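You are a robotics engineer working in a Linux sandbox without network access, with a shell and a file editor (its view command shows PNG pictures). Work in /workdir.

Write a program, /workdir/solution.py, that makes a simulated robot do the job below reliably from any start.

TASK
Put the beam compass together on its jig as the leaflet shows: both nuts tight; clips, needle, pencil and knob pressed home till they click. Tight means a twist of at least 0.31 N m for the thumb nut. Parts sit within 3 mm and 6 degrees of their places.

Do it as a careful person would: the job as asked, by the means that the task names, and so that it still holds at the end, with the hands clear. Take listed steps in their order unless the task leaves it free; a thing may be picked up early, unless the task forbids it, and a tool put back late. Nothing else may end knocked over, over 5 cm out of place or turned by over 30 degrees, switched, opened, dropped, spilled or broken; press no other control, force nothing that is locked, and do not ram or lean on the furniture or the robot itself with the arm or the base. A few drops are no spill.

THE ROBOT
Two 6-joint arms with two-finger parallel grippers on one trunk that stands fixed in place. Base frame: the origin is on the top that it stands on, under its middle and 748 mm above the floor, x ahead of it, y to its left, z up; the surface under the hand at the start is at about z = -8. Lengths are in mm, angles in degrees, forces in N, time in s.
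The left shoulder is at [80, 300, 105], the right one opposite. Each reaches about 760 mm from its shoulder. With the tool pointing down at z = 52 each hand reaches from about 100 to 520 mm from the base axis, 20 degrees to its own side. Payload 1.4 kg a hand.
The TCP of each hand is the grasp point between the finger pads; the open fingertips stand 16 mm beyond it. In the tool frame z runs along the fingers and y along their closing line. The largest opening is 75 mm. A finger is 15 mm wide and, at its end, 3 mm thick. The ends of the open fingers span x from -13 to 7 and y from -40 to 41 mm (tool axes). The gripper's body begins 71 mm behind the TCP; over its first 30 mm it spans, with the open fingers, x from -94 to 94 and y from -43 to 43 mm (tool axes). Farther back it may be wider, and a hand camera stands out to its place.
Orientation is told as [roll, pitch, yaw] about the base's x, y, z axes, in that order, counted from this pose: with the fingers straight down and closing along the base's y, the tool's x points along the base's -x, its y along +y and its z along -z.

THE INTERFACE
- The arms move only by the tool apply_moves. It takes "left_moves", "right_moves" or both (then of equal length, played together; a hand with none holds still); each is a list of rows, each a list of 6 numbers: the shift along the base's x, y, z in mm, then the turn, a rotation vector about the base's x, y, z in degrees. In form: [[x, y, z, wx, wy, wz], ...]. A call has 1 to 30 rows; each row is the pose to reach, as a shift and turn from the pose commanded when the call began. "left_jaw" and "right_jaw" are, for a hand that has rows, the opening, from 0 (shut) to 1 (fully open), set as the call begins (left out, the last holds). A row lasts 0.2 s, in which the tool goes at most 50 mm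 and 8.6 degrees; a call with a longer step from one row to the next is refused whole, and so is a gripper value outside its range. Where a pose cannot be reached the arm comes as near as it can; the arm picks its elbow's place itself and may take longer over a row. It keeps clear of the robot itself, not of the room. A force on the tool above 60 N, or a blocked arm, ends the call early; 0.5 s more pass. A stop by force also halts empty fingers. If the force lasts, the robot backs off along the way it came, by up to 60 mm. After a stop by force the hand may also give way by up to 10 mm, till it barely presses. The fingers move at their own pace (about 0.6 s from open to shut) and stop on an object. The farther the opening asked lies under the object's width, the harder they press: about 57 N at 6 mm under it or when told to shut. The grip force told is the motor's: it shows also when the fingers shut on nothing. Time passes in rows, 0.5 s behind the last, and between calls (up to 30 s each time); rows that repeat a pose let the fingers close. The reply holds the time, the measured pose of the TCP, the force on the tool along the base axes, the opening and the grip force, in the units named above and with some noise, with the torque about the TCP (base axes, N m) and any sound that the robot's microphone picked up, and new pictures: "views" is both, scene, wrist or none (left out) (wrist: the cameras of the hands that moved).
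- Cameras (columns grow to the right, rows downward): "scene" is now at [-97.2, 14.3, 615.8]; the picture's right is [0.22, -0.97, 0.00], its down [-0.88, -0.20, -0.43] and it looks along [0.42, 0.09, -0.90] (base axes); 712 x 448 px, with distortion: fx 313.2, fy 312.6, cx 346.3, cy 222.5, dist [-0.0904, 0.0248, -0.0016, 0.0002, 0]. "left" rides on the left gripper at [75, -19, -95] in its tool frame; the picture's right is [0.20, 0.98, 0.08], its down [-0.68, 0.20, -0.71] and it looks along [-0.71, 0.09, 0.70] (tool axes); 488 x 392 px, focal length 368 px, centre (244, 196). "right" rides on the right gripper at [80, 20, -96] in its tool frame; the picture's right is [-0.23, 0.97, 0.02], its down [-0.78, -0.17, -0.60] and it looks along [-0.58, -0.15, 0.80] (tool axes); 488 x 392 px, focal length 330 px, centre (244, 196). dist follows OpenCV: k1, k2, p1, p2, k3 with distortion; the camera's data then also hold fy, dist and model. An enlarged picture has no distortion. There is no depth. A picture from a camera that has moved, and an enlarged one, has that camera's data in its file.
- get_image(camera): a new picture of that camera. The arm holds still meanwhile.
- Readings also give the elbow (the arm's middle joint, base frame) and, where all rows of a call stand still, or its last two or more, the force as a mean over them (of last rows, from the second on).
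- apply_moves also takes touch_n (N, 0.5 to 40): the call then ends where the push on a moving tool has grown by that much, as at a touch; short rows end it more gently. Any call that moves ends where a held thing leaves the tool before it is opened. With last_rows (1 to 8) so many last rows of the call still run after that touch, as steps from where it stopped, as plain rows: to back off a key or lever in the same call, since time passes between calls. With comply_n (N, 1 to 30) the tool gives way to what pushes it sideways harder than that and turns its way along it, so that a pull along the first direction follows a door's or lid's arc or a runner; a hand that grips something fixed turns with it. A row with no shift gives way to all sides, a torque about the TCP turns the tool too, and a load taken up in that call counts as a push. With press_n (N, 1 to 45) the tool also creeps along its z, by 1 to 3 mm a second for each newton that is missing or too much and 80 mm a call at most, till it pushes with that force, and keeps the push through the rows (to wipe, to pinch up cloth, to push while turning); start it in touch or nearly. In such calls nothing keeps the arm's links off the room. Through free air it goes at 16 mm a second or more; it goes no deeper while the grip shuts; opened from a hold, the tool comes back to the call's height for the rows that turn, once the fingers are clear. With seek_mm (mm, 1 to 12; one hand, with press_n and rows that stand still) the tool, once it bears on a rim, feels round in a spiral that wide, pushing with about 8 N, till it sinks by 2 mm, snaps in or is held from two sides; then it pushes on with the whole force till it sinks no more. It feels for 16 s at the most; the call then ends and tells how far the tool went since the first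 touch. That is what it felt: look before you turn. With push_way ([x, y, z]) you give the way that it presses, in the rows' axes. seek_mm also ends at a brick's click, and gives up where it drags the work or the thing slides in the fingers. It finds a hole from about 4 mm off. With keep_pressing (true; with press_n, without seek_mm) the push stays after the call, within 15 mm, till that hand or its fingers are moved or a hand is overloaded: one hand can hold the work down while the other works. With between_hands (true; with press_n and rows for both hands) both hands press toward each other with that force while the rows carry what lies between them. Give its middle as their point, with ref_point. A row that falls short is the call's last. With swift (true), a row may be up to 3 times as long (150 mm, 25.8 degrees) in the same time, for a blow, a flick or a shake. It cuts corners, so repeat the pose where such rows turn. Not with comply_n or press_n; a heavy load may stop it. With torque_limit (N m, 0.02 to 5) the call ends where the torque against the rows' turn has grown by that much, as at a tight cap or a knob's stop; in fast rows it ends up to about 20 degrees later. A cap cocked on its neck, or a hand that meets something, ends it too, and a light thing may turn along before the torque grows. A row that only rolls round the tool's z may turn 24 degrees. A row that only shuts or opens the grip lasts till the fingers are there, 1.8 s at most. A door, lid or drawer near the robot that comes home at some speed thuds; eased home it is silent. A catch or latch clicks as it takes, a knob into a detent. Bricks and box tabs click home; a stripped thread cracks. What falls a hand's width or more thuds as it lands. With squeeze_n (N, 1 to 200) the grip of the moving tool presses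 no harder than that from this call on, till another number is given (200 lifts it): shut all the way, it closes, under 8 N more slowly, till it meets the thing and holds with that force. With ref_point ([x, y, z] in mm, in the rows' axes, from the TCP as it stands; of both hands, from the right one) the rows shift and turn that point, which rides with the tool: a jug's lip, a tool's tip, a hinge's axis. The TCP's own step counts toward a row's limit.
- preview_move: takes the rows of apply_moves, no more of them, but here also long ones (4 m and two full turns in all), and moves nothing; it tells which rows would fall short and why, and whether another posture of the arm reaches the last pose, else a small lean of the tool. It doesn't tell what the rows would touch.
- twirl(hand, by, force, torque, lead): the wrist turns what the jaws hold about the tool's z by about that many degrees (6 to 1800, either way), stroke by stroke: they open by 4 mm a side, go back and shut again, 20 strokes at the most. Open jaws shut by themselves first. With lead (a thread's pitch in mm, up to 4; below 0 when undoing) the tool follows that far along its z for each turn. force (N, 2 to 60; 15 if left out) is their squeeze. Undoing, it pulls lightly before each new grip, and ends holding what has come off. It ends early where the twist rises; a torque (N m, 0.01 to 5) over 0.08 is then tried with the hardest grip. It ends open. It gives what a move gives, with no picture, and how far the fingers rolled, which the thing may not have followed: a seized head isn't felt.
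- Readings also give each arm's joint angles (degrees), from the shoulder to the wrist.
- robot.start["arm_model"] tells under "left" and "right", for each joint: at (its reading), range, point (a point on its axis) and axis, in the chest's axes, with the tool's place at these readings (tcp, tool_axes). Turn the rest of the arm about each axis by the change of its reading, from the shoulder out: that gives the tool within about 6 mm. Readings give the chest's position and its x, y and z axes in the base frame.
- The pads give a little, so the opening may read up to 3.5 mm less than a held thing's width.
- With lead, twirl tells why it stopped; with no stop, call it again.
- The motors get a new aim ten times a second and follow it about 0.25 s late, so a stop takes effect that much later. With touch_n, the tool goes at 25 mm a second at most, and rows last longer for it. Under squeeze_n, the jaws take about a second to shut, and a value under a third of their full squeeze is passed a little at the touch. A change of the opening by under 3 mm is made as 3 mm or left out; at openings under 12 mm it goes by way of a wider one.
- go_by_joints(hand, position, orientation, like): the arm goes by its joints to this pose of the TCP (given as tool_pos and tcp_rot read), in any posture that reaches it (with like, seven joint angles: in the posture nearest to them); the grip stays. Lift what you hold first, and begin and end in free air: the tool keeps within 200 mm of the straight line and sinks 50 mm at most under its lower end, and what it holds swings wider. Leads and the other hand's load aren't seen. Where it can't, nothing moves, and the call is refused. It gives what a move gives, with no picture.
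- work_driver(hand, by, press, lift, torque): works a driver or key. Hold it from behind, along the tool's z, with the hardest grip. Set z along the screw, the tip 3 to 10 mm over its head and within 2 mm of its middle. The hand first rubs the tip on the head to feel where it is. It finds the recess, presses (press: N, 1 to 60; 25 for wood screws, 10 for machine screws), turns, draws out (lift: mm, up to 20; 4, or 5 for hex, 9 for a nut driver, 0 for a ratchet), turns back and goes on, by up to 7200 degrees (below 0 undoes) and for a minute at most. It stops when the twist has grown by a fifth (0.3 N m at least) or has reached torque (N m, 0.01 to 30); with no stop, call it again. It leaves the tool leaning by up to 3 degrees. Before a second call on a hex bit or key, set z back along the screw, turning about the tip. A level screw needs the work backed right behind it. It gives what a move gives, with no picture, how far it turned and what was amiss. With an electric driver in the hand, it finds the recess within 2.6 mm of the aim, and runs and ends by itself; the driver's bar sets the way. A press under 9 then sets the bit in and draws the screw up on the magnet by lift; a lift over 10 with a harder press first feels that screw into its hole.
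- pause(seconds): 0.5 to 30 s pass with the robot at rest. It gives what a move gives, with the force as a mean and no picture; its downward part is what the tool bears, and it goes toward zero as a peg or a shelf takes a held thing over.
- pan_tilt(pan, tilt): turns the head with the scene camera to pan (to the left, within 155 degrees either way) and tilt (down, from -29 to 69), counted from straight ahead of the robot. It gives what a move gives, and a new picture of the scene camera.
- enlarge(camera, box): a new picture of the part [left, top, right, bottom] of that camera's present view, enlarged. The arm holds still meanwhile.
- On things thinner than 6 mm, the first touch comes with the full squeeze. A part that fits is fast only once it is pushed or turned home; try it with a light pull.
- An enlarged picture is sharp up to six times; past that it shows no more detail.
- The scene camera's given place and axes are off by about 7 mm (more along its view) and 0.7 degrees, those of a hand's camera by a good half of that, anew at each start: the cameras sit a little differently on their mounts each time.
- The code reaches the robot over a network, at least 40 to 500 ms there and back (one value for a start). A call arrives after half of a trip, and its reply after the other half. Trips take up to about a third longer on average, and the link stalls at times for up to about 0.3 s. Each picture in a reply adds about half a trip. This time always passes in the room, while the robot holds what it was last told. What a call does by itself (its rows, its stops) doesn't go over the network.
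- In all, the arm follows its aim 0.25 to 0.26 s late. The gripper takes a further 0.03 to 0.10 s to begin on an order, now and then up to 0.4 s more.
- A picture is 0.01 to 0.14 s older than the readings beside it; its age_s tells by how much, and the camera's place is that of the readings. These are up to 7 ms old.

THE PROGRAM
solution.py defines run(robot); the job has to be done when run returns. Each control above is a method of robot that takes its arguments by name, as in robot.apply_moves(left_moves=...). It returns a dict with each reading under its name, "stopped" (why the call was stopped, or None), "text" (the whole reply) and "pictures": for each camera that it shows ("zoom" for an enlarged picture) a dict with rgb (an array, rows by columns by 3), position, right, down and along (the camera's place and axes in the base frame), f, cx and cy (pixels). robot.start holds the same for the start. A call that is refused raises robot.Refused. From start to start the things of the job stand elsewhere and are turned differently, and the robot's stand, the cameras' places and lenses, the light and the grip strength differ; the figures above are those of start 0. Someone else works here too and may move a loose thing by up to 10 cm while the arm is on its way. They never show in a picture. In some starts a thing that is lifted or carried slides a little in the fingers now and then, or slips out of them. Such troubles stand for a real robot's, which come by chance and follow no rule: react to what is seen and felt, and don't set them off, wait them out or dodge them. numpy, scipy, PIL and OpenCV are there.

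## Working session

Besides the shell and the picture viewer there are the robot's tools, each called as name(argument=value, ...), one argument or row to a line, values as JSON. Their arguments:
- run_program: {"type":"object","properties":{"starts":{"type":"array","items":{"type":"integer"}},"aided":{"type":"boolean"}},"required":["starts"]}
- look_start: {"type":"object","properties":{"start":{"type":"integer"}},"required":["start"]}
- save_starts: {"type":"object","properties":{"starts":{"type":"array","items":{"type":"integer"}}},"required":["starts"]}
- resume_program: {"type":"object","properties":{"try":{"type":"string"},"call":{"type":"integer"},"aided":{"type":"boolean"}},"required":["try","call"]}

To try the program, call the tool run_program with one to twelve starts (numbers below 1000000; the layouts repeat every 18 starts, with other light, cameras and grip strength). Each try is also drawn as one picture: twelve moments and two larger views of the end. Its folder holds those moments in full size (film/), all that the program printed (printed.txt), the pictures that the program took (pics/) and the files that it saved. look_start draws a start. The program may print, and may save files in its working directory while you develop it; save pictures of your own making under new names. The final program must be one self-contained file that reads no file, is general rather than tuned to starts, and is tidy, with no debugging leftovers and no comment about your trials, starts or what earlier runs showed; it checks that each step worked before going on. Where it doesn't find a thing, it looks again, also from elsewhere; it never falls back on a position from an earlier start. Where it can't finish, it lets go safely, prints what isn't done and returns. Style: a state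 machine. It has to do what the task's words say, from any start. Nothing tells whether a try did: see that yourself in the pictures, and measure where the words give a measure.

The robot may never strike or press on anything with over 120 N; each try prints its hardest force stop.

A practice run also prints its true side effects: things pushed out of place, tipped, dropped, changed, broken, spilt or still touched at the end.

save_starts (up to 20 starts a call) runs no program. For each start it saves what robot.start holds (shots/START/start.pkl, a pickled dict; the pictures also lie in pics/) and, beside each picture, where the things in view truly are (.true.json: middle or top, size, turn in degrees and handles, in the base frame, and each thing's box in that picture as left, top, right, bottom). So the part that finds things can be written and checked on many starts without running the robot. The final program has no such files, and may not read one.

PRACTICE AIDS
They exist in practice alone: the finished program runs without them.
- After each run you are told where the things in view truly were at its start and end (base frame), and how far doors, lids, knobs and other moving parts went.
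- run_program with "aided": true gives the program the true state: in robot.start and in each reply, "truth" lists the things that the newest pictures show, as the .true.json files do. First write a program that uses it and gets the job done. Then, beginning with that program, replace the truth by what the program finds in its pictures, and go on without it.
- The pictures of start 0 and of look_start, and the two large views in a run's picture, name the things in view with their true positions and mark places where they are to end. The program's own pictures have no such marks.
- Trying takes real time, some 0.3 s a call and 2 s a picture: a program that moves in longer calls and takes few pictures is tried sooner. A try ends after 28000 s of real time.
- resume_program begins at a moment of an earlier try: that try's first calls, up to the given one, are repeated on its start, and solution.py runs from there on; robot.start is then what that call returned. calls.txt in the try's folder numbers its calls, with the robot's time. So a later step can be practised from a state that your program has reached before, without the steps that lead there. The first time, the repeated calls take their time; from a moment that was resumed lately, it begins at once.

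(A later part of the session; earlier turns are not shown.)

```bash
cd /workdir && cat src/i_assembly.py
```

```text
# --------------------------------------------------------------------------- the assembly

@dataclass
class Step:
    """A part goes down onto its seat on the base.

    depth: how far above the seat it first may touch. entry: how far it then sinks without force.
    play: the misses along x and y, and about x, y and z, that still let it enter.
    taper: the length of its point, which enters easily.
    """
    part: str
    base: str
    seat: tuple
    depth: float
    entry: float
    play: tuple
    fastening: str = "place"
    taper: float = 0

    @property
    def presser(self):
        return HANDS[self.base == "pencil head" or self.seat[0] > 0]

    @property
    def rest(self):
        return self.depth - self.entry

    @property
    def lift(self):
        return max(self.depth + 9, 17)


BOARD_SLIDE = 65
HEADS = ("needle head", "pencil head")
STEPS = [
    Step("needle head", "jig", (-75, 0, 56.2), 7, 7, (0.3, 0.3, 2, 2, 0.8)),
    Step("pencil head", "jig", (75, 0, 56.2), 7, 7, (0.3, 0.3, 2, 2, 0.8)),
    Step("beam", "jig", (0, 0, 77.7), 33.5, 33.5, (1.5, 0.2, 2, 0.8, 0.12)),
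    Step("pad 1", "needle head", (0, 0, 37.5), 17.5, 17.5, (0.5, 0.22, 2, 2, 1)),
    Step("pad 2", "pencil head", (0, 0, 37.5), 17.5, 17.5, (0.5, 0.22, 2, 2, 1)),
    Step("nut 1", "needle head", (0, 0, 45.2), 9.8, 2, (0.5, 0.5, 2, 2, 90), "screw"),
    Step("nut 2", "pencil head", (0, 0, 45.2), 9.8, 2, (0.5, 0.5, 2, 2, 90), "screw"),
    Step("clip 1", "beam", (112, 0, 1.55), 10.2, 8, (0.35, 0.4, 2, 2, 1.2), "press"),
    Step("clip 2", "beam", (-112, 0, 1.55), 10.2, 8, (0.35, 0.4, 2, 2, 1.2), "press"),
    Step("needle", "needle head", (0, -30.1, -31.3), 52.8, 50, (0.8, 0.8, 1.5, 1.5, 90), "press", 18.8),
    Step("pencil", "pencil head", (0, -30.1, -31.3), 52.8, 50, (0.8, 0.8, 1.5, 1.5, 90), "press", 18.8),
    Step("knob", "needle", (0, 0, 96.7), 11.9, 9, (0.5, 0.5, 2, 2, 90), "press"),
]


class Assembly:
    """Knows where each part belongs, and looks how far it is from there."""

    def __init__(self, things, belief, eyes):
        self.things, self.belief, self.eyes = things, belief, eyes
        self.jig, self.board = things["jig"], things["beam board"]

    def spot(self, thing, base):
        """Where on a base a thing's middle is, or a pin's point."""
        belief, point = self.belief, thing.kind.shape.middle * (thing.kind.crown is None)
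        return carry(inverse(belief.pose(base)) @ belief.pose(thing), point * belief.scale) / belief.scale

    def standing_pins(self):
        """Where on the beam board the needle and the pencil stand, as far as they do."""
        pins = [pin for pin in self.belief.located() if pin.kind.crown and pin.carrier is None and self.board.located]
        return {pin.name: self.spot(pin, self.board) for pin in pins if self.belief.pose(pin)[2, 2] > 0.95}

    def precautions(self):
        """Steps that put the needle and the pencil into the board's holders, if they stand free on their points."""
        tips = self.standing_pins()
        pairs = min((sorted((length((tips[name] - seat)[:2]), name, seat) for name, seat in zip(tips, seats))
                     for seats in itertools.permutations(HOLDER_SEATS)))
        return [Step(name, self.board.name, seat, 52, 52, (0.7, 0.7, 1.5, 1.5, 90), "stow", 18.8)
                for apart, name, seat in pairs if apart > 6]

    def riders(self, board):
        """The loose things on a board."""
        return [thing for thing in self.belief.located() if thing.kind.grips and thing.carrier is None
                and np.all(np.abs(self.spot(thing, board)[:2]) < board.kind.shape.solids[0].half[:2])]

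    def slides(self, part):
        """If the board's holders stand close by a part, steps that slide it by a pin up to the leaflet, and back."""
        belief, to_leaflet = self.belief, inverse(self.belief.pose(self.things["leaflet"]))
        for name, tip in sorted(self.standing_pins().items(), key=lambda item: abs(item[1][0])):
            to_part, *to_holders = (length((tip - spot)[:2]) for spot in (self.spot(part, self.board), *HOLDER_SEATS))
            if to_part < 75 and min(to_holders) < 6:
                room = min(carry(to_leaflet, self.eyes.corners(self.board))[:, 2].min() + 12, BOARD_SLIDE)
                home = self.spot(self.things[name], self.jig)
                away = unit((self.spot(self.board, self.jig) - home) * (1, 1, 0)) * room / belief.scale
                return [Step(name, "jig", tuple(seat), 0, 0, (), "slide") for seat in (home + away, home)]
        return []

    def way(self, step):
        """The level shift that takes the step's part over its seat."""
        return (self.seat(step) - self.belief.pose(self.things[step.part]))[:3, 3] * (1, 1, 0)

    def follow_board(self, board, shift=0):
        """Looks for a board, shifted by about so much, and takes its riders along. False if it is lost."""
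        belief, riders = self.belief, self.riders(board)
        for thing in riders:
            belief.put(thing, inverse(belief.pose(board)) @ belief.pose(thing), spread(2, 3), board)
        belief.put(board, moved(belief.pose(board), shift), spread((6, 6, 2), (0.3, 0.3, 3)))
        missing = self.eyes.misses("scene", board)
        for thing in riders:
            belief.hand_over(thing, None)
        for thing in (board, *riders) * missing:
            belief.lose(thing)
        return not missing

    def seat(self, step):
        """Where the step's part belongs, by where its base is now."""
        belief, base, jig = self.belief, self.things[step.base], self.belief.pose(self.jig)
        mouth = nearest_twin(base.kind, belief.pose(base), jig, belief.scale)
        mouth = mouth @ frame((step.seat + Z * step.depth) * belief.scale)
        pose = moved(mouth, turn=turn_onto(mouth[:3, 2], jig[:3, 2])) @ frame(-Z * step.depth * belief.scale)
        if step.part == "beam":
            first, second = (carry(inverse(pose) @ belief.pose(self.things[name]), 50 * Z * belief.scale)
                             for name in HEADS)
            pose = pose @ frame(Y * (first + second) / 2, turn_onto(X, (second - first) * (1, 1, 0)))
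        return pose

    def offset(self, step):
        """Shift and turn of the step's part from its seat, in the seat's axes."""
        part, seat, nose = self.things[step.part], self.seat(step), frame(Z * step.taper)
        pose = nearest_twin(part.kind, self.belief.pose(part), seat, self.belief.scale)
        return step_between(nose, inverse(seat) @ pose @ nose)

    def height(self, step):
        return self.offset(step)[2]

    def entered(self, step):
        offset = self.offset(step)
        return length(offset[:2]) < 3.5 and -5 < offset[2] < step.depth * self.belief.scale and length(offset[3:]) < 12

    def seated(self, step, slack=1):
        offset = self.offset(step) / slack
        return length(offset[:3]) < 2.5 and length(offset[3:]) < 5.5

    def tipped(self):
        """Looks whether the compass has tipped forward onto its points, which takes the nuts along."""
        shifts = []
        for step in (each for each in STEPS if each.fastening == "screw"):
            self.expect(step)
            self.belief.loosen(self.things[step.part], spread((0, 5, 1), (6, 0, 0)))
            self.watch(step, "scene")
            shifts.append(self.offset(step) @ (0, -1, 0, 1, 0, 0))
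            self.expect(step)
        return np.mean(shifts) > 4.5

    def nose(self, step):
        """The middle of the part's underside or, if it has a point, of that point's root."""
        return carry(self.seat(step), self.offset(step)[:3] + Z * step.taper)

    def tool_for(self, step, height):
        """The tool pose that holds the step's part so high above its seat."""
        part, seat = self.things[step.part], self.seat(step) @ frame(Z * height)
        pose = nearest_twin(part.kind, self.belief.pose(part), seat, self.belief.scale)
        return seat @ inverse(pose) @ self.belief.pose(part.carrier)

    def expect(self, step, height=0):
        """Supposes that the part sits so high above its seat."""
        part, pose = self.things[step.part], self.seat(step) @ frame(Z * height)
        doubt = spread((0.5, 0.5, 1), min(2, 60 / part.kind.shape.radius))
        self.belief.put(part, inverse(self.belief.pose(self.jig)) @ pose, doubt, self.jig)

    def unsettle(self):
        """Allows for what a touch does to the jig and the parts that sit loosely on it."""
        self.belief.loosen(self.jig, spread((0.2, 0.2, 0), (0, 0, 0.07)))
        for thing in self.belief.located():
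            if thing.carrier is self.jig:
                self.belief.stir(thing, (0.25, 0.25, 0.05), min(0.7, 25 / thing.kind.shape.radius))

    def watch(self, step, *cameras):
        """Looks at the step's part together with what it goes onto. Tells of the part what Eyes.observe does."""
        part = self.things[step.part]
        points = np.vstack([self.eyes.corners(part), carry(self.seat(step), circle(20, step.depth - 15))])
        names = dict.fromkeys(["jig", *(HEADS if step.part == "beam" else ()), step.base, step.part])
        things = [self.things[name] for name in names]
        verdicts = [self.eyes.look(camera, things, points, 12)[-1] for camera in cameras]
        return max((verdict for verdict in verdicts if verdict is not None), default=None)
```

```bash
cd /workdir && cat src/k_job.py
```

```text
# --------------------------------------------------------------------------- the state machine

MOST_SETBACKS = 10
AWKWARD_COST, SLIDING_COST = 35, 9
CLIP_HOLD_COST = 15
PRESSING_ROOM = Shape([box(45, 100, (80, 300), "paper")], spacing=100)
KIT = {"jig": JIG, "leaflet": LEAFLET, "beam board": BEAM_BOARD, "needle head": NEEDLE_HEAD, "pencil head": PENCIL_HEAD,
       "pencil": PENCIL, "needle": NEEDLE, "pad 1": PAD, "pad 2": PAD, "nut 1": NUT, "nut 2": NUT,
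       "clip 1": CLIP, "clip 2": CLIP, "knob": KNOB, "beam": BEAM, "head board": HEAD_BOARD}
BOARD_SEATS = {BEAM: [(48, 0, 17.3)], NEEDLE: HOLDER_SEATS, PENCIL: HOLDER_SEATS}


class State(Enum):
    """Each state's value names the method of Job that does its work and returns the next state."""
    CLEAR_VIEW = "clear_view"
    CHOOSE_STEP = "choose_step"
    SURVEY = "survey"
    CALIBRATE = "calibrate"
    LOCATE = "locate"
    APPROACH = "approach"
    PLAN = "plan"
    TAKE = "take"
    CARRY = "carry"
    SET_DOWN = "set_down"
    HAND_OVER = "hand_over"
    PUT_BACK = "put_back"
    INSERT = "insert"
    STOW = "stow"
    SLIDE = "slide"
    PLACE = "place"
    SCREW = "screw"
    BRACE = "brace"
    PRESS = "press"
    VERIFY = "verify"
    END_STEP = "end_step"
    STAND_UP = "stand_up"
    RECOVER = "recover"
    INSPECT = "inspect"
    REPORT = "report"
    DONE = None


@dataclass
class Attempt:
    """What has happened so far in the present step."""
    setbacks: list = field(default_factory=list)
    refuted: list = field(default_factory=list)
    shunned: list = field(default_factory=list)
    stops: int = 0
    origin: np.ndarray = None
    second_chance: bool = False


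class Job:
    def __init__(self, robot):
        self.link = Link(robot)
        self.things = {name: Thing(name, kind) for name, kind in KIT.items()}
        self.jig = self.things["jig"]
        self.belief = Belief(list(self.things.values()))
        self.eyes = Eyes(self.link, self.belief)
        self.finder = Finder(self.eyes, self.jig)
        self.room = Room(self.belief, self.eyes, self.jig)
        self.assembly = Assembly(self.things, self.belief, self.eyes)
        self.hands = {name: Hand(Arm(name, self.link, self.belief, self.room), self.eyes, self.assembly)
                      for name in HANDS}
        self.state, self.todo, self.uncalibrated = State.CLEAR_VIEW, list(STEPS), list(HANDS)
        self.hand, self.move, self.attempt = self.hands["left"], None, Attempt()
        self.upright, self.helping_steps = True, []

    @property
    def step(self):
        return (self.todo or STEPS[-1:])[0]

    @property
    def part(self):
        return self.things[self.step.part]

    @property
    def done(self):
        return [step for step in STEPS if step not in self.todo]

    def other(self, hand):
        return self.hands[HANDS[hand.name == "left"]]

    def run(self):
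        while self.state is not State.DONE:
            try:
                self.state = getattr(self, self.state.value)()
            except Trouble as trouble:
                print(f"{self.state.name}: {trouble}")
                self.attempt.setbacks.append(trouble)
                self.state = State.RECOVER if len(self.attempt.setbacks) <= MOST_SETBACKS + 3 else State.REPORT

    def hands_near(self, point):
        return sorted(self.hands.values(), key=lambda hand: length(ARM_FOOT[hand.name] - point))

    def park_hands(self):
        for hand in self.hands.values():
            hand.park()

    def reachable(self, name, tool):
        other = self.other(self.hands[name])
        if not other.arm.held():
            other.park()
        return self.hands[name].arm.reaches(tool)

    def seek(self, thing, camera="scene", cells=None, likely=()):
        """Searches for a thing: on its seats on the beam board, then outward from where it was last known."""
        board = self.things["beam board"]
        seats = np.multiply(BOARD_SEATS.get(thing.kind, []) if board.located else [], self.belief.scale)
        likely = [*likely, *(self.belief.pose(board) @ frame(seat, Z * 90) for seat in seats)]
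        cells = cells or cells_near(thing.hint)[:9 if thing.kind.grips and len(self.attempt.setbacks) < 2 else None]
        return self.finder.find(camera, thing, cells, likely, self.attempt.refuted)

    def seek_by_hand(self, thing, likely=()):
        """Searches with the hands' cameras, which see behind what stands in the scene camera's way."""
        for cell in [thing.hint * (1, 1, 0), *cells_near(thing.hint)[:6]]:
            for hand in self.hands_near(cell):
                self.other(hand).park()
                self.finder.tiles.clear()
                if hand.view(cell, 330) and self.seek(thing, hand.name, [cell], likely):
                    return True
        return False

    def confirm_from_afar(self, spot, pose):
        for hand in self.hands_near(spot):
            self.other(hand).park()
            in_view = any(hand.view(spot, distance) for distance in (220, 275, 330, 400))
            if in_view and self.finder.confirm(hand.name, self.part, pose):
                self.hand = hand
                return True
        return False

    def adopt(self, move):
        if move is None:
            raise Unreachable(self.part)
        self.move, self.hand = move, self.hands[move.hand]

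    def next_move(self, leeway, giver=None):
        planner = Planner(self.room, self.part, self.step.lift, self.attempt.shunned)
        if self.step.fastening == "slide":
            return planner.sliding_move(self.assembly.seat(self.step), self.reachable)
        return planner.first_move(self.assembly.seat(self.step), self.step.fastening == "screw", leeway,
                                  self.attempt.stops, self.reachable, giver)

    def put_first(self, step):
        self.todo, self.attempt = [step, *self.todo], Attempt()
        self.helping_steps.append(step)

    def make_room(self, cost, leeway):
        """Has the beam board slid away until the pins' turn, if that frees an awkward part. True if so."""
        assembly, first_pin = self.assembly, np.argmax([step.taper for step in self.todo])
        slides = assembly.slides(self.part) if cost > AWKWARD_COST and first_pin else []
        if not slides or any(step.fastening == "slide" for step in self.helping_steps):
            return False
        with self.belief.shifted([assembly.board, *assembly.riders(assembly.board)], assembly.way(slides[0])):
            move = self.next_move(leeway)
        if move is None or move.cost > cost - SLIDING_COST:
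            return False
        self.todo.insert(first_pin, slides[1])
        self.put_first(slides[0])
        return True

    def pushing_move(self, arm, thing, neighbours):
        """A good grip for pushing a seated thing down, by choice one in which the robot allows a hard push."""
        moves = Planner(self.room, thing, 0, self.attempt.shunned).pushing_grips(arm.hand, neighbours)
        return next((move for force, extra in ((36, 3), (26, 12)) for move in moves if move.cost < moves[0].cost + extra
                     and arm.can_push(self.belief.pose(thing) @ move.tool, move.standoff, force)), moves[0])

    def failed_posture(self):
        """The joint angles at which the hand got into trouble or, if it never set out, those it was bound for."""
        if self.hand.parked and self.move and self.part.located:
            return self.belief.joints_to_reach(self.hand.name, self.belief.pose(self.part) @ self.move.tool)[0]
        return self.hand.arm.joints

    def clear_view(self):
        for hand in self.hands.values():
            hand.arm.relax()
            hand.arm.follow([hand.arm.raised(hand.arm.joints, 150), PARKED[hand.name]], 30)
        return State.CHOOSE_STEP

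    def choose_step(self):
        if len(self.attempt.setbacks) > MOST_SETBACKS:
            self.park_hands()
            return State.REPORT
        if not self.jig.located:
            return State.SURVEY
        if self.uncalibrated:
            return State.CALIBRATE
        if not self.upright:
            return State.STAND_UP
        patience = 2 if self.step.fastening == "slide" else 0
        if self.step not in STEPS and len(self.attempt.setbacks) + self.attempt.stops > patience:
            return State.END_STEP
        handled = [step.part for step in self.helping_steps]
        for step in self.assembly.precautions():
            if self.step in STEPS and not self.step.taper and step.part not in handled:
                self.put_first(step)
        return State.LOCATE if self.todo else State.INSPECT

    def survey(self):
        """Finds the jig and everything around it."""
        self.park_hands()
        self.finder.tiles.clear()
        self.eyes.turn_head(self.jig.hint)
        self.eyes.balance("scene")
        if not (self.seek(self.jig) or self.seek_by_hand(self.jig)):
            raise Trouble("the jig was not found")
        leaflet = self.things["leaflet"]
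        behind = self.belief.pose(self.jig) @ LEAFLET.resting(LEAFLET.rests[0][0], 0, 275 * Y, 1)
        self.belief.put(leaflet, behind, spread((40, 40, 3), (0.5, 0.5, 5)))
        self.eyes.look("scene", [leaflet], border=40)
        for thing in self.things.values():
            if not thing.located:
                side = -1 if re.search("head|pad|nut", thing.name) else 1
                thing.hint = carry(self.belief.pose(self.jig), 250 * side * X)
                (self.finder.trace_board if thing.name == "head board" else self.seek)(thing)
        return State.CHOOSE_STEP

    def calibrate(self):
        self.park_hands()
        self.hands[self.uncalibrated[0]].calibrate()
        self.uncalibrated.pop(0)
        return State.CHOOSE_STEP

    def locate(self):
        """Makes sure of the jig's place and the part's, and after a setback of the boards' too."""
        boards = [thing for thing in self.belief.located() if thing.kind.fittings and self.attempt.setbacks]
        in_place = [self.assembly.follow_board(board) for board in boards]
        for thing in (self.jig, self.part):
            if thing.located and self.eyes.look("scene", [thing], border=30) == [False]:
                self.belief.lose(thing)
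        if not (self.jig.located and all(in_place)):
            return State.SURVEY
        if not self.part.located:
            self.park_hands()
            self.finder.tiles.clear()
            likely = [] if self.attempt.origin is None else [self.assembly.seat(self.step) @ frame(Z * self.step.rest)]
            if not (self.seek(self.part, likely=likely) or self.seek_by_hand(self.part, likely)):
                self.attempt.refuted.clear()
                raise Trouble(f"the {self.part.name} was not found")
        return State.APPROACH

    def approach(self):
        """Takes a close look at the part, which a former try may have left on its seat."""
        move, spot = self.next_move(leeway=15), self.eyes.corners(self.part).mean(axis=0)
        pose = self.belief.pose(self.part)
        if move:
            self.adopt(move)
            self.hand.approach(self.part, move)
        if not (move and self.hand.sees(self.part) and self.finder.confirm(self.hand.name, self.part, pose)
                or self.confirm_from_afar(spot, pose)):
            self.belief.lose(self.part)
            self.attempt.refuted.append(spot)
            raise Trouble(f"the {self.part.name} is not where it was")
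        if self.assembly.entered(self.step) and self.step.fastening in ("press", "stow"):
            return State.VERIFY if self.step.fastening == "press" else State.END_STEP
        if self.assembly.seated(self.step) and self.step.fastening == "place":
            return State.VERIFY
        self.finder.settle(self.part)
        return State.PLAN

    def plan(self):
        leeway, held = min(2 + len(self.attempt.setbacks), 6), self.part.carrier in HANDS
        move = self.next_move(leeway)
        if not held and self.make_room(move.cost if move else np.inf, leeway):
            return State.CHOOSE_STEP
        self.adopt(move)
        if held:
            return State.CARRY
        return State.END_STEP if self.step.fastening == "stow" and self.move.ending != "insert" else State.TAKE

    def take(self):
        self.hand.grip(self.part, self.move)
        if self.step.fastening == "slide" or self.step.fastening == "screw" and self.assembly.entered(self.step):
            return State(self.step.fastening)
        tool = self.hand.arm.pose
        self.attempt.origin = moved(tool, (self.belief.pose(self.part) - tool)[:3, 3] * (1, 1, 0))
        self.attempt.second_chance = True
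        self.hand.lift(self.part, self.step.lift)
        return State.PLAN

    def carry(self):
        self.hand.hover(moved(self.move.target, Z * self.step.lift) @ inverse(self.part.pose), 25)
        self.hand.inspect_grip(self.part)
        if self.part.kind is CLIP and self.move.ending == "insert" and self.eyes.misses("scene", self.part):
            raise Missing(self.part)
        return State(self.move.ending)

    def set_down(self):
        self.hand.set_down(self.part, self.move)
        self.attempt.stops += 1
        if self.attempt.stops > 3:
            raise Trouble(f"the {self.step.part} was set down too often")
        return State.CHOOSE_STEP

    def hand_over(self):
        giver = self.hand
        self.attempt.stops += 1
        self.adopt(self.next_move(leeway=0.1, giver=giver.name))
        self.hand.grip(self.part, self.move)
        if not self.hand.holds():
            raise Trouble(f"the {self.hand.name} hand missed the {self.step.part}")
        giver.let_go(self.part, 50, self.hand.name)
        self.hand.lift(self.part, 10)
        return State.PLAN

    def put_back(self):
        """Brings the part back to its spot, with the tool as high and as turned as when it took it."""
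        pose = self.attempt.origin @ self.part.pose
        self.move.target = self.move.place = moved(pose, (self.attempt.origin - pose)[:3, 3] * (1, 1, 0))
        if length((self.belief.pose(self.part) - self.move.target)[:2, 3]) > 15:
            self.hand.hover(moved(self.move.target, Z * self.step.lift) @ inverse(self.part.pose), 25)
        return State.SET_DOWN

    def insert(self):
        """After a setback the other hand's camera watches too, and the hand feels around for longer."""
        self.link.clicked, helper = False, self.other(self.hand)
        if self.attempt.setbacks and helper.view(self.assembly.nose(self.step), 240):
            self.hand.insert(self.step, [helper.name], (0, 2 * Y, -2 * Y, X, -X, 3 * Y, -3 * Y, Z, -Z))
            helper.park()
        else:
            self.hand.insert(self.step, [], (0, 0, Y, -Y))
        return State.PLACE if self.step.fastening == "press" else State(self.step.fastening)

    def stow(self):
        self.hand.lower(self.step)
        self.hand.let_go(self.part, self.move.standoff, None)
        if self.eyes.misses(self.hand.name, self.part):
            raise Missing(self.part)
        return State.END_STEP

    def slide(self):
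        shift = self.hand.drag(self.part, self.assembly.way(self.step), self.move.standoff)
        self.end_step()
        return State.CHOOSE_STEP if self.assembly.follow_board(self.assembly.board, shift) else State.SURVEY

    def place(self):
        self.hand.lower(self.step)
        self.hand.let_go(self.part, self.move.standoff, self.jig)
        return State.VERIFY

    def screw(self):
        self.hand.screw(self.step)
        return State.VERIFY

    def brace(self):
        """The far hand takes hold of the beam or, where that is out of easy reach, of the clip on its own side."""
        presser, holds = self.hands[self.step.presser], {}
        presser.park()
        self.upright = False
        kept_free = PRESSING_ROOM, self.assembly.seat(self.step) @ frame(Z * self.part.kind.grips[0].point[2]), 1
        clips = [step.part for step in self.done if step.base == "beam" and step.presser != presser.name]
        for name in ("beam", *clips):
            with contextlib.suppress(Trouble):
                holds[name] = self.pushing_move(self.other(presser).arm, self.things[name], [kept_free])
        if not holds:
            raise Trouble("no hand can hold the beam")
        name = min(holds, key=lambda each: holds[each].cost + CLIP_HOLD_COST * (each in clips))
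        self.adopt(holds[name])
        self.hand.grip(self.things[name], self.move)
        return State.PRESS

    def press(self):
        helper = self.hand
        neighbours = [(shape, pose, 1) for shape, pose in self.eyes.body(helper.name)]
        self.adopt(self.pushing_move(self.other(helper).arm, self.part, neighbours))
        self.hand.grip(self.part, self.move)
        self.hand.press(self.step, helper)
        self.hand.let_go(self.part, self.move.standoff, self.jig)
        helper.let_go(self.things["beam"], 25, self.jig)
        if not self.link.clicked:
            raise Trouble(f"the {self.step.part} did not click")
        return State.VERIFY

    def verify(self):
        """A pressed part is home once it has clicked; any other has to be seen on its seat."""
        step = self.step
        pressed = step.fastening == "press" and self.link.clicked
        unpressed = step.fastening == "press" and not pressed
        self.assembly.unsettle()
        for height in (step.rest * unpressed, self.assembly.height(step)):
            self.assembly.expect(step, height)
            if self.assembly.watch(step, self.hand.name, "scene") is not False or pressed:
                break
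        else:
            raise Missing(self.part)
        if not (pressed or (self.assembly.entered if unpressed else self.assembly.seated)(step)):
            raise Trouble(f"the {step.part} does not sit well")
        return State.BRACE if unpressed else State.END_STEP

    def end_step(self):
        self.todo.pop(0)
        self.attempt, self.link.clicked = Attempt(), False
        return State.CHOOSE_STEP

    def stand_up(self):
        """With its points in front the compass tips easily. Where it has, a hand stands it up again."""
        self.park_hands()
        self.upright = not self.assembly.tipped()
        if not self.upright:
            self.attempt.setbacks.append(Trouble("the compass has tipped"))
            for step in self.done:
                self.assembly.expect(step)
            beam, hand = self.things["beam"], HANDS[len(self.attempt.setbacks) % 2]
            self.adopt(Planner(self.room, beam).pushing_grips(hand, spares=(32, 24))[0])
            self.hand.stand_up(beam, self.move)
        return State.CHOOSE_STEP

    def recover(self):
        """Frees the hands from the work, and goes on from what is still in them."""
        trouble = self.attempt.setbacks[-1]
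        self.upright &= self.step.fastening != "press"
        if len(self.attempt.setbacks) > 1 or not isinstance(trouble, Missing):
            self.attempt.shunned.append((self.hand.name, self.failed_posture()))
        for hand in [each for each in (self.hand, self.other(self.hand)) if not each.withdraw(self.step.lift)]:
            if not hand.withdraw(self.step.lift):
                raise Trouble(f"the {hand.name} hand does not come free")
        if self.part.located and self.part.carrier in HANDS:
            self.hand = self.hands[self.part.carrier]
            hopeful = self.step.taper or self.attempt.second_chance and not isinstance(trouble, Missing)
            self.attempt.second_chance = False
            return State.PLAN if hopeful and len(self.attempt.setbacks) <= MOST_SETBACKS else State.PUT_BACK
        if isinstance(trouble, Missing) and trouble.thing is self.part and self.part.located:
            if isinstance(trouble, Unreachable):
                self.attempt.refuted.append(self.eyes.corners(self.part).mean(axis=0))
            self.belief.lose(self.part)
        return State.CHOOSE_STEP

    def inspect(self):
        """Looks the finished compass over, with each hand's camera in turn."""
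        verdicts = {step.part: set() for step in STEPS}
        for hand in self.hands.values():
            self.other(hand).park()
            for step in STEPS * hand.view(self.assembly.seat(STEPS[2])[:3, 3], 300):
                self.assembly.expect(step)
                verdicts[step.part].add(self.assembly.watch(step, hand.name) and self.assembly.seated(step, 2))
                self.assembly.expect(step)
        self.park_hands()
        self.todo = [step for step in STEPS if verdicts[step.part] - {None} == {False}]
        return State.REPORT

    def report(self):
        undone = [step.part for step in self.todo if step in STEPS]
        print("Not done: " + ", ".join(undone) if undone else "The compass is assembled.")
        return State.DONE


def run(robot):
    Job(robot).run()
```

```bash
cd /workdir && cat dev/rg.sh; cat dev/mk.sh; cat dev/ed.py; ls runs | tail -5; ls runs/056* | head -30; cat exp/w2.py
```

```text
#!/bin/bash
# rg.sh run from to [drop] [width]
/workdir/dev/lg.sh $1 "${4:-nudge|CHECKP}" ${5:-120} | awk -v a=$2 -v b=$3 '$1>=a && $1<=b' | cut -d' ' -f1,3-
#!/bin/bash
# usage: dev/mk.sh script.py [RESUME path]
cd /workdir; (cat src/*.py dev/harness.py; echo "RESUME='$2'"; cat $1) > solution.py; python3 -m py_compile solution.py
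for d in runs/*; do n=${d#runs/}; [[ ${n:0:3} > 011 ]] && [ -n "$(find $d -maxdepth 0 -mmin +400)" ] && rm -rf $d/pics; done; true
def ed(name,*pairs):
    import glob
    p=glob.glob(f'/workdir/src/{name}_*.py')[0] if len(name)==1 else '/workdir/'+name; s=open(p).read()
    for a,b in zip(pairs[::2],pairs[1::2]):
        if isinstance(a,tuple):
            i=s.index(a[0]); j=s.index(a[1],i) if a[1] else len(s); s=s[:i]+b+s[j:]
        else:
            assert a in s,(name,a); s=s.replace(a,b)
    open(p,'w').write(s)
056_start233
056_start239
056_start244
056_start245
056_start248
runs/056_start220:
ck
lags.txt
log.txt
ov
pics
printed.txt
solution.py

runs/056_start222:
ck
lags.txt
log.txt
ov
pics
printed.txt
solution.py

runs/056_start223:
ck
lags.txt
log.txt
ov
pics
printed.txt
solution.py

runs/056_start228:
ck
lags.txt
exec(open('/workdir/exp/why.py').read().split('for a in sys.argv')[0])
J=load('056:239',831); J.reachable=lambda *a:True; A=J.assembly; why(J)
print('pins',A.standing_pins(),'part',A.spot(J.part,A.board),[ (s.part,s.fastening) for s in J.helping_steps]); S=A.slides(J.part); print(S, S and A.way(S[0]),[t.name for t in A.riders(A.board)],J.belief.pose(A.board)[:3,3],J.belief.pose(J.jig)[:3,3])
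if S:
  with J.belief.shifted([A.board,*A.riders(A.board)],A.way(S[0])): why(J); m=J.next_move(3); print(m and m.cost)
```

```bash
cd /workdir && cat src/f_eyes.py
```

```text
# --------------------------------------------------------------------------- looking

CELL = 200
CELLS = [np.array([x, y, 0.0]) for x in (200, 400, 600) for y in range(-500, 701, CELL)]
BEYOND_DOUBT, SURE, FOUND, SEEN, GONE = 0.76, 0.66, 0.58, 0.5, 0.4


def camera_pose(data):
    left, _, right = np.linalg.svd(np.c_[data["right"], data["down"], data["along"]])
    return frame(data["position"], left @ right)


def white_of(rgb):
    """The camera's colour cast, from the greyish pixels of a picture."""
    pixels, white = np.float32(rgb[::4, ::4]), np.ones(3, np.float32)
    for limit in (0.1, 0.05, 0.04):
        _, saturation, brightness = hue_saturation_brightness(pixels / white)
        grey = pixels[(saturation < limit) & (brightness > 65) & (brightness < 235)]
        if len(grey) > 200:
            white = np.median(grey / grey.mean(axis=1, keepdims=True), axis=0)
    return white


def cells_near(point):
    return sorted(CELLS, key=lambda cell: length((cell - point)[:2]))


def distinct(guesses, kind, angle, most):
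    """The best of (score, pose) that lie apart or differ by more than an angle."""
    kept = []
    for score, pose in sorted(guesses, key=lambda each: -each[0]):
        if all(length(carry(pose - other, kind.shape.middle)) > 20
               or length(step_between(nearest_twin(kind, pose, other, 1), other)[3:]) > angle for _, other in kept):
            kept.append((score, pose))
        if len(kept) == most:
            break
    return kept


def best_span(values):
    """The run of values with the greatest sum."""
    sums = np.r_[0, np.cumsum(values)]
    end = max(np.argmax(sums - np.minimum.accumulate(sums)), 1)
    return slice(np.argmin(sums[:end]), end)


class Eyes:
    """Takes pictures, finds things in them and tells the belief."""

    def __init__(self, link, belief):
        self.link, self.belief = link, belief
        self.lens = dict(link.reading["pictures"])
        self.white = {camera: white_of(data["rgb"]) for camera, data in self.lens.items()}
        self.mount = {hand: inverse(link.tool(hand)) @ camera_pose(self.lens[hand]) for hand in HANDS}
        self.mount["scene"] = camera_pose(self.lens["scene"])

    def turn_head(self, point):
        offset = point - self.mount["scene"][:3, 3]
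        pan, tilt = np.degrees([math.atan2(offset[1], offset[0]), math.atan2(-offset[2], length(offset[:2]))])
        self.lens["scene"] = self.link.call("pan_tilt", pan=float(pan), tilt=float(min(tilt, 66)))["pictures"]["scene"]
        self.mount["scene"] = camera_pose(self.lens["scene"])

    def balance(self, camera):
        self.white[camera] = white_of(self.link.call("get_image", camera=camera)["pictures"][camera]["rgb"])

    def pixels(self, camera, points):
        """Where points lie in a camera's plain picture, and its pixels per mm there."""
        lens = self.lens[camera]
        seen = carry(inverse(self.belief.camera(camera, self.mount[camera])[0]), np.atleast_2d(points))
        depth = np.maximum(seen[:, 2:], 30)
        flat = seen[:, :2] / depth
        (k1, k2), square = lens.get("dist", (0, 0))[:2], np.minimum(np.sum(flat ** 2, axis=1, keepdims=True), 2)
        return flat * (1 + k1 * square + k2 * square ** 2) * lens["f"] + (lens["cx"], lens["cy"]), lens["f"] / depth

    def snap(self, camera, points, border):
        """An enlarged picture of the points, with a border of so many mm."""
        size = np.array(self.lens[camera]["rgb"].shape[1::-1])
        pixels, per_mm = self.pixels(camera, points)
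        if camera == "scene" and np.any(np.abs(pixels - size / 2) + border * per_mm > size / 2):
            self.turn_head(np.atleast_2d(points).mean(axis=0))
            pixels, per_mm = self.pixels(camera, points)
        low, high = np.clip([(pixels - border * per_mm).min(axis=0), (pixels + border * per_mm).max(axis=0)], 0, size)
        half = size / 2 * np.clip(((high - low) / size).max(), 1 / 6, 1)
        middle = np.clip((low + high) / 2, half, size - half)
        reply = self.link.call("enlarge", camera=camera, box=[round(v) for v in np.r_[middle - half, middle + half]])
        return Picture(camera, reply["pictures"]["zoom"], self.white[camera], self.mount[camera])

    def viewer(self, picture):
        return self.belief.camera(picture.camera, picture.mount)

    def body(self, hand):
        """(shape, pose) of the pieces of an arm, the fingers first."""
        tool, frames = self.belief.pose(hand), self.belief.frames(hand, self.belief.links[hand])
        pieces = [(shape, tool @ frame(Y * side * self.link.opening(hand) / 2)) for side, shape in FINGERS.items()]
        pieces += [(shape, frames[link]) for link, shape in ARM_BODY.items()]
        return pieces + [(CAMERA_BODY, tool @ self.mount[hand])]

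    def screens(self, picture, thing, pose):
        """What may stand between the camera and a thing that has this pose before it."""
        eye, size = inverse(self.viewer(picture)[0]), self.belief.size(thing)
        bodies = [(other.kind.fittings or other.kind.shape, self.belief.pose(other), self.belief.size(other), 0.5)
                  for other in self.belief.located() if other is not thing]
        for hand in HANDS:
            own = hand == picture.camera
            bodies += [(shape, place, 1, (0.7 if own else 1.5) if k < 2 else 5)
                       for k, (shape, place) in enumerate(self.body(hand)[:2 if own else None])]
        target, screens = carry(pose, thing.kind.shape.middle) * size, []
        for shape, place, scale, grown in bodies:
            seen = eye @ place
            middle = carry(seen, shape.middle * scale)
            nearest = target * np.clip(middle @ target / (target @ target), 0, 1)
            if length(middle - nearest) < shape.radius * scale + thing.kind.shape.radius * size + 15:
                to_shape = np.diag([1 / scale] * 3 + [1]) @ inverse(seen) @ np.diag([size] * 3 + [1])
                screens.append((shape, to_shape, grown))
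        return screens

    def corners(self, thing):
        return carry(self.belief.pose(thing), thing.kind.shape.corners * self.belief.size(thing))

    def sight(self, picture, thing, slack=(0.1, 0.05)):
        expected, slopes = self.belief.relative(self.viewer(picture), thing)
        doubt = self.belief.doubt(slopes) + turned_spread(expected[:3, :3], self.belief.freedom(thing, *slack))
        return track(picture, thing.kind.shape, expected, doubt, self.screens(picture, thing, expected))

    def observe(self, picture, thing, least=SEEN):
        """Looks for a thing near where it is believed to be. True if seen, False if missing, None if out of sight."""
        sighting, radius = self.sight(picture, thing), thing.kind.shape.radius
        if sighting is None or sighting.share * radius < 2.5:
            return None
        if sighting.score < SURE:
            slack = 3, min(6, 200 / radius)
            shifted = self.sight(picture, thing, slack)
            if shifted and shifted.score > max(sighting.score, SEEN) + 0.08 and shifted.share > min(0.35, 10 / radius):
                self.belief.stir(thing, *slack)
                if thing.kind is JIG and picture.camera in HANDS:
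                    self.belief.doubt_errors(picture.camera, 0.15)
                sighting = shifted
        if sighting.score < least:
            return False if sighting.share > 0.3 else None
        self.absorb(picture, thing, sighting)
        return True

    def absorb(self, picture, what, sighting):
        self.belief.absorb(lambda: self.belief.relative(self.viewer(picture), what),
                           sighting.pose, sighting.information, sighting.pull)

    def look(self, camera, things, points=None, border=15, least=SEEN):
        """Takes one picture of the points, or else of the things, and observes each thing."""
        points = np.vstack([self.corners(thing) for thing in things]) if points is None else points
        picture = self.snap(camera, points, border)
        return [self.observe(picture, thing, least) for thing in things]

    def misses(self, camera, thing):
        """Whether a thing is missing even at a second look that allows for more doubt."""
        if self.look(camera, [thing]) != [False]:
            return False
        self.belief.loosen(thing, spread(3, min(8, 280 / thing.kind.shape.radius)))
        return self.look(camera, [thing], least=GONE) == [False]

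    def look_at_fingers(self, hand):
        """Learns how a hand's camera sits on it, from the fingers in its picture."""
        opening = self.link.opening(hand)
        shape = Shape(finger_solids(opening, 1) + finger_solids(opening, -1), spacing=1)
        tips = [(0, side * opening / 2, z) for side in (-1, 1) for z in (-20, FINGERTIP)]
        picture = self.snap(hand, carry(self.belief.pose(hand), tips), 14)
        expected, slopes = self.belief.relative(self.viewer(picture), hand)
        sighting = track(picture, shape, expected, self.belief.doubt(slopes) + spread(0.1, 0.05), [])
        if sighting is None or sighting.edges < SEEN:
            return False
        self.absorb(picture, hand, sighting)
        return True


class Finder:
    """Searches pictures for things whose place is not known."""

    def __init__(self, eyes, jig):
        self.eyes, self.belief, self.jig, self.tiles = eyes, eyes.belief, jig, {}

    def claimed(self, picture, thing):
        """The areas of a picture that show the thing's look-alikes."""
        eye, areas = inverse(self.eyes.viewer(picture)[0]), []
        for other in self.belief.located():
            alike = thing.kind.grips and set(other.kind.shape.paints) & set(thing.kind.shape.paints)
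            if other is not thing and (alike or other.kind in (LEAFLET, JIG) or other.carrier):
                pose, size = eye @ self.belief.pose(other), self.belief.size(other) + 0.08 * (other.kind is LEAFLET)
                solids = [carry(pose, solid.corners * size) for solid in other.kind.shape.solids[other.kind is JIG:]]
                areas += [picture.project(corners) for corners in solids if corners[:, 2].min() > 30]
        return areas

    def grounded(self, picture, thing, pose):
        """The pose, slid along the line of sight onto the jig's base if it is seen against that."""
        if not (thing.kind.grips and self.jig.located):
            return pose
        base, to_jig = JIG.shape.solids[0], inverse(self.belief.pose(self.jig))
        corners = carry(to_jig @ pose, thing.kind.shape.corners * self.belief.scale) / self.belief.scale
        sight = pose[:3, 3] - self.eyes.viewer(picture)[0][:3, 3]
        shift = sight / sight[2] * (base.corners[:, 2].max() - corners[:, 2].min())
        off_middle = corners.mean(axis=0) + to_jig[:3, :3] @ shift - base.middle
        return moved(pose, shift * self.belief.scale) if np.all(np.abs(off_middle[:2]) < base.half[:2]) else pose

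    def guesses(self, picture, thing, spot, rests, reach, heading=None):
        """(score, pose in the base frame) of clearly different ways in which a thing may lie near a spot."""
        kind, eye, claimed = thing.kind, self.eyes.viewer(picture)[0], self.claimed(picture, thing)
        unsure = kind.scaled and self.belief.covariance[0, 0] > 0.02 ** 2
        doubt, found = turned_spread(eye[:3, :3].T, spread((1, 1, 0.01), 0.001)), []
        pixels = reach * picture.focal / max(carry(inverse(eye), spot)[2], 100)
        for size in (0.95, 1, 1.05) if unsure else (self.belief.size(thing),):
            poses = [kind.resting(turn, yaw, spot, size) for turn, span in rests
                     for yaw in np.arange(0, span, np.clip(400 / kind.shape.radius, 3, 15))]
            poses = [inverse(eye) @ pose for pose in poses if heading is None or abs(pose[:3, 0] @ heading) > 0.99]
            poses = [frame(pose[:3, 3] / size, pose[:3, :3]) for pose in poses]
            found += [(score, eye @ frame(pose[:3, 3] * size, pose[:3, :3]))
                      for score, pose in search(picture, kind.crown or kind.shape, poses, doubt, pixels, (), claimed)]
        return distinct(found, kind, 25, 7)

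    def suppose(self, thing, pose):
        """Begins with a rough pose. A board lies on the same table as the jig, and the beam on one of its faces."""
        base = self.jig if self.jig.located and thing is not self.jig else None
        pose, doubt = inverse(self.belief.pose(base)) @ pose, spread((8, 8, 6), min(8, 280 / thing.kind.shape.radius))
        if thing.kind is BEAM:
            roll = math.degrees(math.atan2(pose[2, 1], pose[2, 2]))
            pose = pose @ frame(8 * Z, X * (90 * round(roll / 90) - roll)) @ frame(-8 * Z)
            doubt = turned_spread(pose[:3, :3], spread(8, (0.4, 2, 2)))
        elif not thing.kind.grips:
            pose[2, 3] *= base is None
            doubt = spread((8, 8, 0.3 if base else 6), (0.05, 0.05, 3))
        self.belief.put(thing, pose, doubt, base)
        self.belief.hand_over(thing, None)

    def test(self, picture, thing, pose):
        """The score and the fitted pose of a guess."""
        self.suppose(thing, pose)
        sighting, thing.pose = self.eyes.sight(picture, thing), None
        if sighting is None or sighting.share < 0.25:
            return 0, pose
        score = sighting.score - 0.3 * max(0.6 - sighting.share, 0) - 0.5 * max(0.35 - sighting.ends, 0)
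        if not thing.kind.grips:
            return score, pose
        eye = self.eyes.viewer(picture)[0]
        pose = eye @ frame(sighting.pose[:3, 3] * self.belief.size(thing), sighting.pose[:3, :3])
        others = [self.belief.pose(other) for other in self.belief.located() if other.kind is thing.kind]
        if any(length(carry(pose - other, thing.kind.shape.middle)) < 11 for other in others):
            return 0, pose
        corners = carry(inverse(self.belief.pose(self.jig)) @ pose, thing.kind.shape.corners * self.belief.scale)
        height, sight = corners[:, 2].min(), (pose - eye)[:3, 3]
        afloat = max(height - (24 if thing.kind.shape.radius > 50 else 14), 0)
        on_jig = JIG.shape.clearance(corners * (1, 1, 0) + 15 * Z).min() < 5
        return score - 0.03 * afloat * (not on_jig), moved(pose, sight / sight[2] * max(-height - 2, 0))

    def examine(self, camera, thing, pose):
        """Takes a close look at a guess, trying all ways of lying there. Gives the best score, pose and picture."""
        kind, corners = thing.kind, carry(pose, thing.kind.shape.corners * self.belief.size(thing))
        picture = self.eyes.snap(camera, corners, 30)
        spot = np.r_[carry(pose, kind.shape.middle)[:2], corners[:, 2].min()]
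        heading = pose[:3, 0] if kind.shape.radius > 100 else None
        others = self.guesses(picture, thing, spot, kind.leanings(), 20, heading)
        tests = [self.test(picture, thing, start) for start in [pose] + [start for _, start in others]]
        order = np.argsort([-score - 0.04 * (k == 0) for k, (score, _) in enumerate(tests)])
        return *self.test(picture, thing, tests[order[0]][1]), picture

    def accept(self, thing, score, pose, picture):
        thing.pose = None
        if score > FOUND:
            self.suppose(thing, pose)
            self.eyes.observe(picture, thing)
        return score > FOUND

    def confirm(self, camera, thing, pose):
        """Sees a thing again near a pose, a small one on whatever face, or else forgets its place."""
        if thing.located and thing.kind.shape.radius > 50 and self.eyes.look(camera, [thing], border=30) == [True]:
            return True
        self.belief.lose(thing)
        return self.accept(thing, *self.examine(camera, thing, pose))

    def settle(self, thing):
        """Tells the belief that a thing rests on the board, jig or table that it all but touches."""
        belief, gaps = self.belief, {}
        for support in (each for each in belief.located() if each is self.jig or each.kind.fittings):
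            corners = carry(inverse(belief.pose(support)), self.eyes.corners(thing)) / belief.scale
            top = support.kind.shape.solids[0]
            over = np.all(np.abs(corners - top.middle)[:, :2] < top.half[:2], axis=1)
            floors = np.where(over, top.corners[:, 2].max(), 0 if support is self.jig else -np.inf)
            gaps[support] = (corners[:, 2] - floors).min()
        support, kind = min(gaps, key=gaps.get), thing.kind
        if -9 < gaps[support] < 4.5:
            pose = belief.relative(belief.place(support), thing)[0]
            ups = [(pose @ twin)[:3, :3] @ rotation(turn)[2] for twin in twins_of(kind, 1) for turn, _ in kind.rests]
            tilt = turn_onto(max(ups, key=lambda up: up[2]), Z)
            level = kind.flat and kind.stubby and length(tilt) < 11
            belief.absorb(lambda: belief.relative(belief.place(support), thing),
                          moved(pose, -Z * gaps[support], tilt * level), spread(2 * Z, 3 * level * (X + Y)))

    def trace_board(self, board):
        """Finds a plain board, whose size is not fixed, as the rectangle that holds the most of its colour."""
        picture = self.eyes.snap("scene", board.hint, 220)
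        eye, scale, best = inverse(self.eyes.viewer(picture)[0]), self.belief.scale, 1000
        wood = np.float32(likeness(hue_saturation_brightness(picture.blurred(1)), "pine", False)) - 0.55
        for thing in self.belief.located():
            area = cv2.convexHull(np.int32(picture.project(carry(eye, self.eyes.corners(thing)))))
            cv2.fillConvexPoly(wood, area, -0.05 if thing.kind.grips else -0.3)
        ticks = np.arange(-220, 221, 2)
        for yaw in range(90):
            pose = frame(board.hint, Z * yaw)
            grids = [np.stack(np.broadcast_arrays(ticks[:, None], ticks, z), axis=-1) for z in (0, 8)]
            flat = np.minimum(*(cv2.remap(wood, np.float32(picture.project(carry(eye @ pose, grid))), None,
                                          cv2.INTER_LINEAR, borderValue=-1) for grid in grids))
            ys = best_span(cv2.blur(flat, (1, 60)).max(axis=0))
            for _ in range(2):
                xs = best_span(flat[:, ys].sum(axis=1))
                ys = best_span(flat[xs].sum(axis=0))
            if flat[xs, ys].sum() > best:
                best, (across, along) = flat[xs, ys].sum(), np.array(flat[xs, ys].shape) / scale
                board.kind = head_board_kind(min(across, along), max(across, along))
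                self.suppose(board, pose @ frame((ticks[xs].mean(), ticks[ys].mean(), 0), Z * 90 * (across > along)))
        if board.located:
            self.eyes.observe(picture, board)

    def tile(self, camera, cell, radius):
        key = camera, *cell[:2], radius
        if key not in self.tiles:
            self.tiles[key] = self.eyes.snap(camera, cell, radius)
        return self.tiles[key]

    def candidates(self, camera, thing, cells):
        """The likeliest poses of a thing in some cells of the table."""
        kind, found = thing.kind, []
        floor = (self.belief.pose(self.jig)[2, 3] if self.jig.located else -5) + 6 * bool(kind.grips)
        for cell, rest in itertools.product(cells, kind.rests):
            picture = self.tile(camera, cell + Z * floor, 170 if kind.shape.radius < 100 else 280)
            found += [(score, self.grounded(picture, thing, pose))
                      for score, pose in self.guesses(picture, thing, cell + Z * floor, [rest], 0.7 * CELL)]
        return [pose for _, pose in distinct(found, kind, 10 if kind.shape.radius > 100 else 180, 5)]

    def find(self, camera, thing, cells, likely=(), refuted=()):
        """Tries the likely poses, then searches cells of the table, the first few first, doubting refuted spots."""
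        def examined(poses):
            for score, pose, picture in (self.examine(camera, thing, pose) for pose in poses):
                doubts = sum(length((carry(pose, thing.kind.shape.middle) - spot)[:2]) < 20 for spot in refuted)
                yield score - 0.12 * doubts, pose, picture

        results = [(0, None, None), *((score + 0.1, *rest) for score, *rest in examined(likely))]
        for some in filter(None, (cells[:4], cells[4:9], cells[9:])):
            if max(result[0] for result in results) > SURE:
                break
            for result in examined(self.candidates(camera, thing, some)):
                results.append(result)
                if result[0] > BEYOND_DOUBT:
                    break
        return self.accept(thing, *max(results, key=lambda result: result[0]))
```

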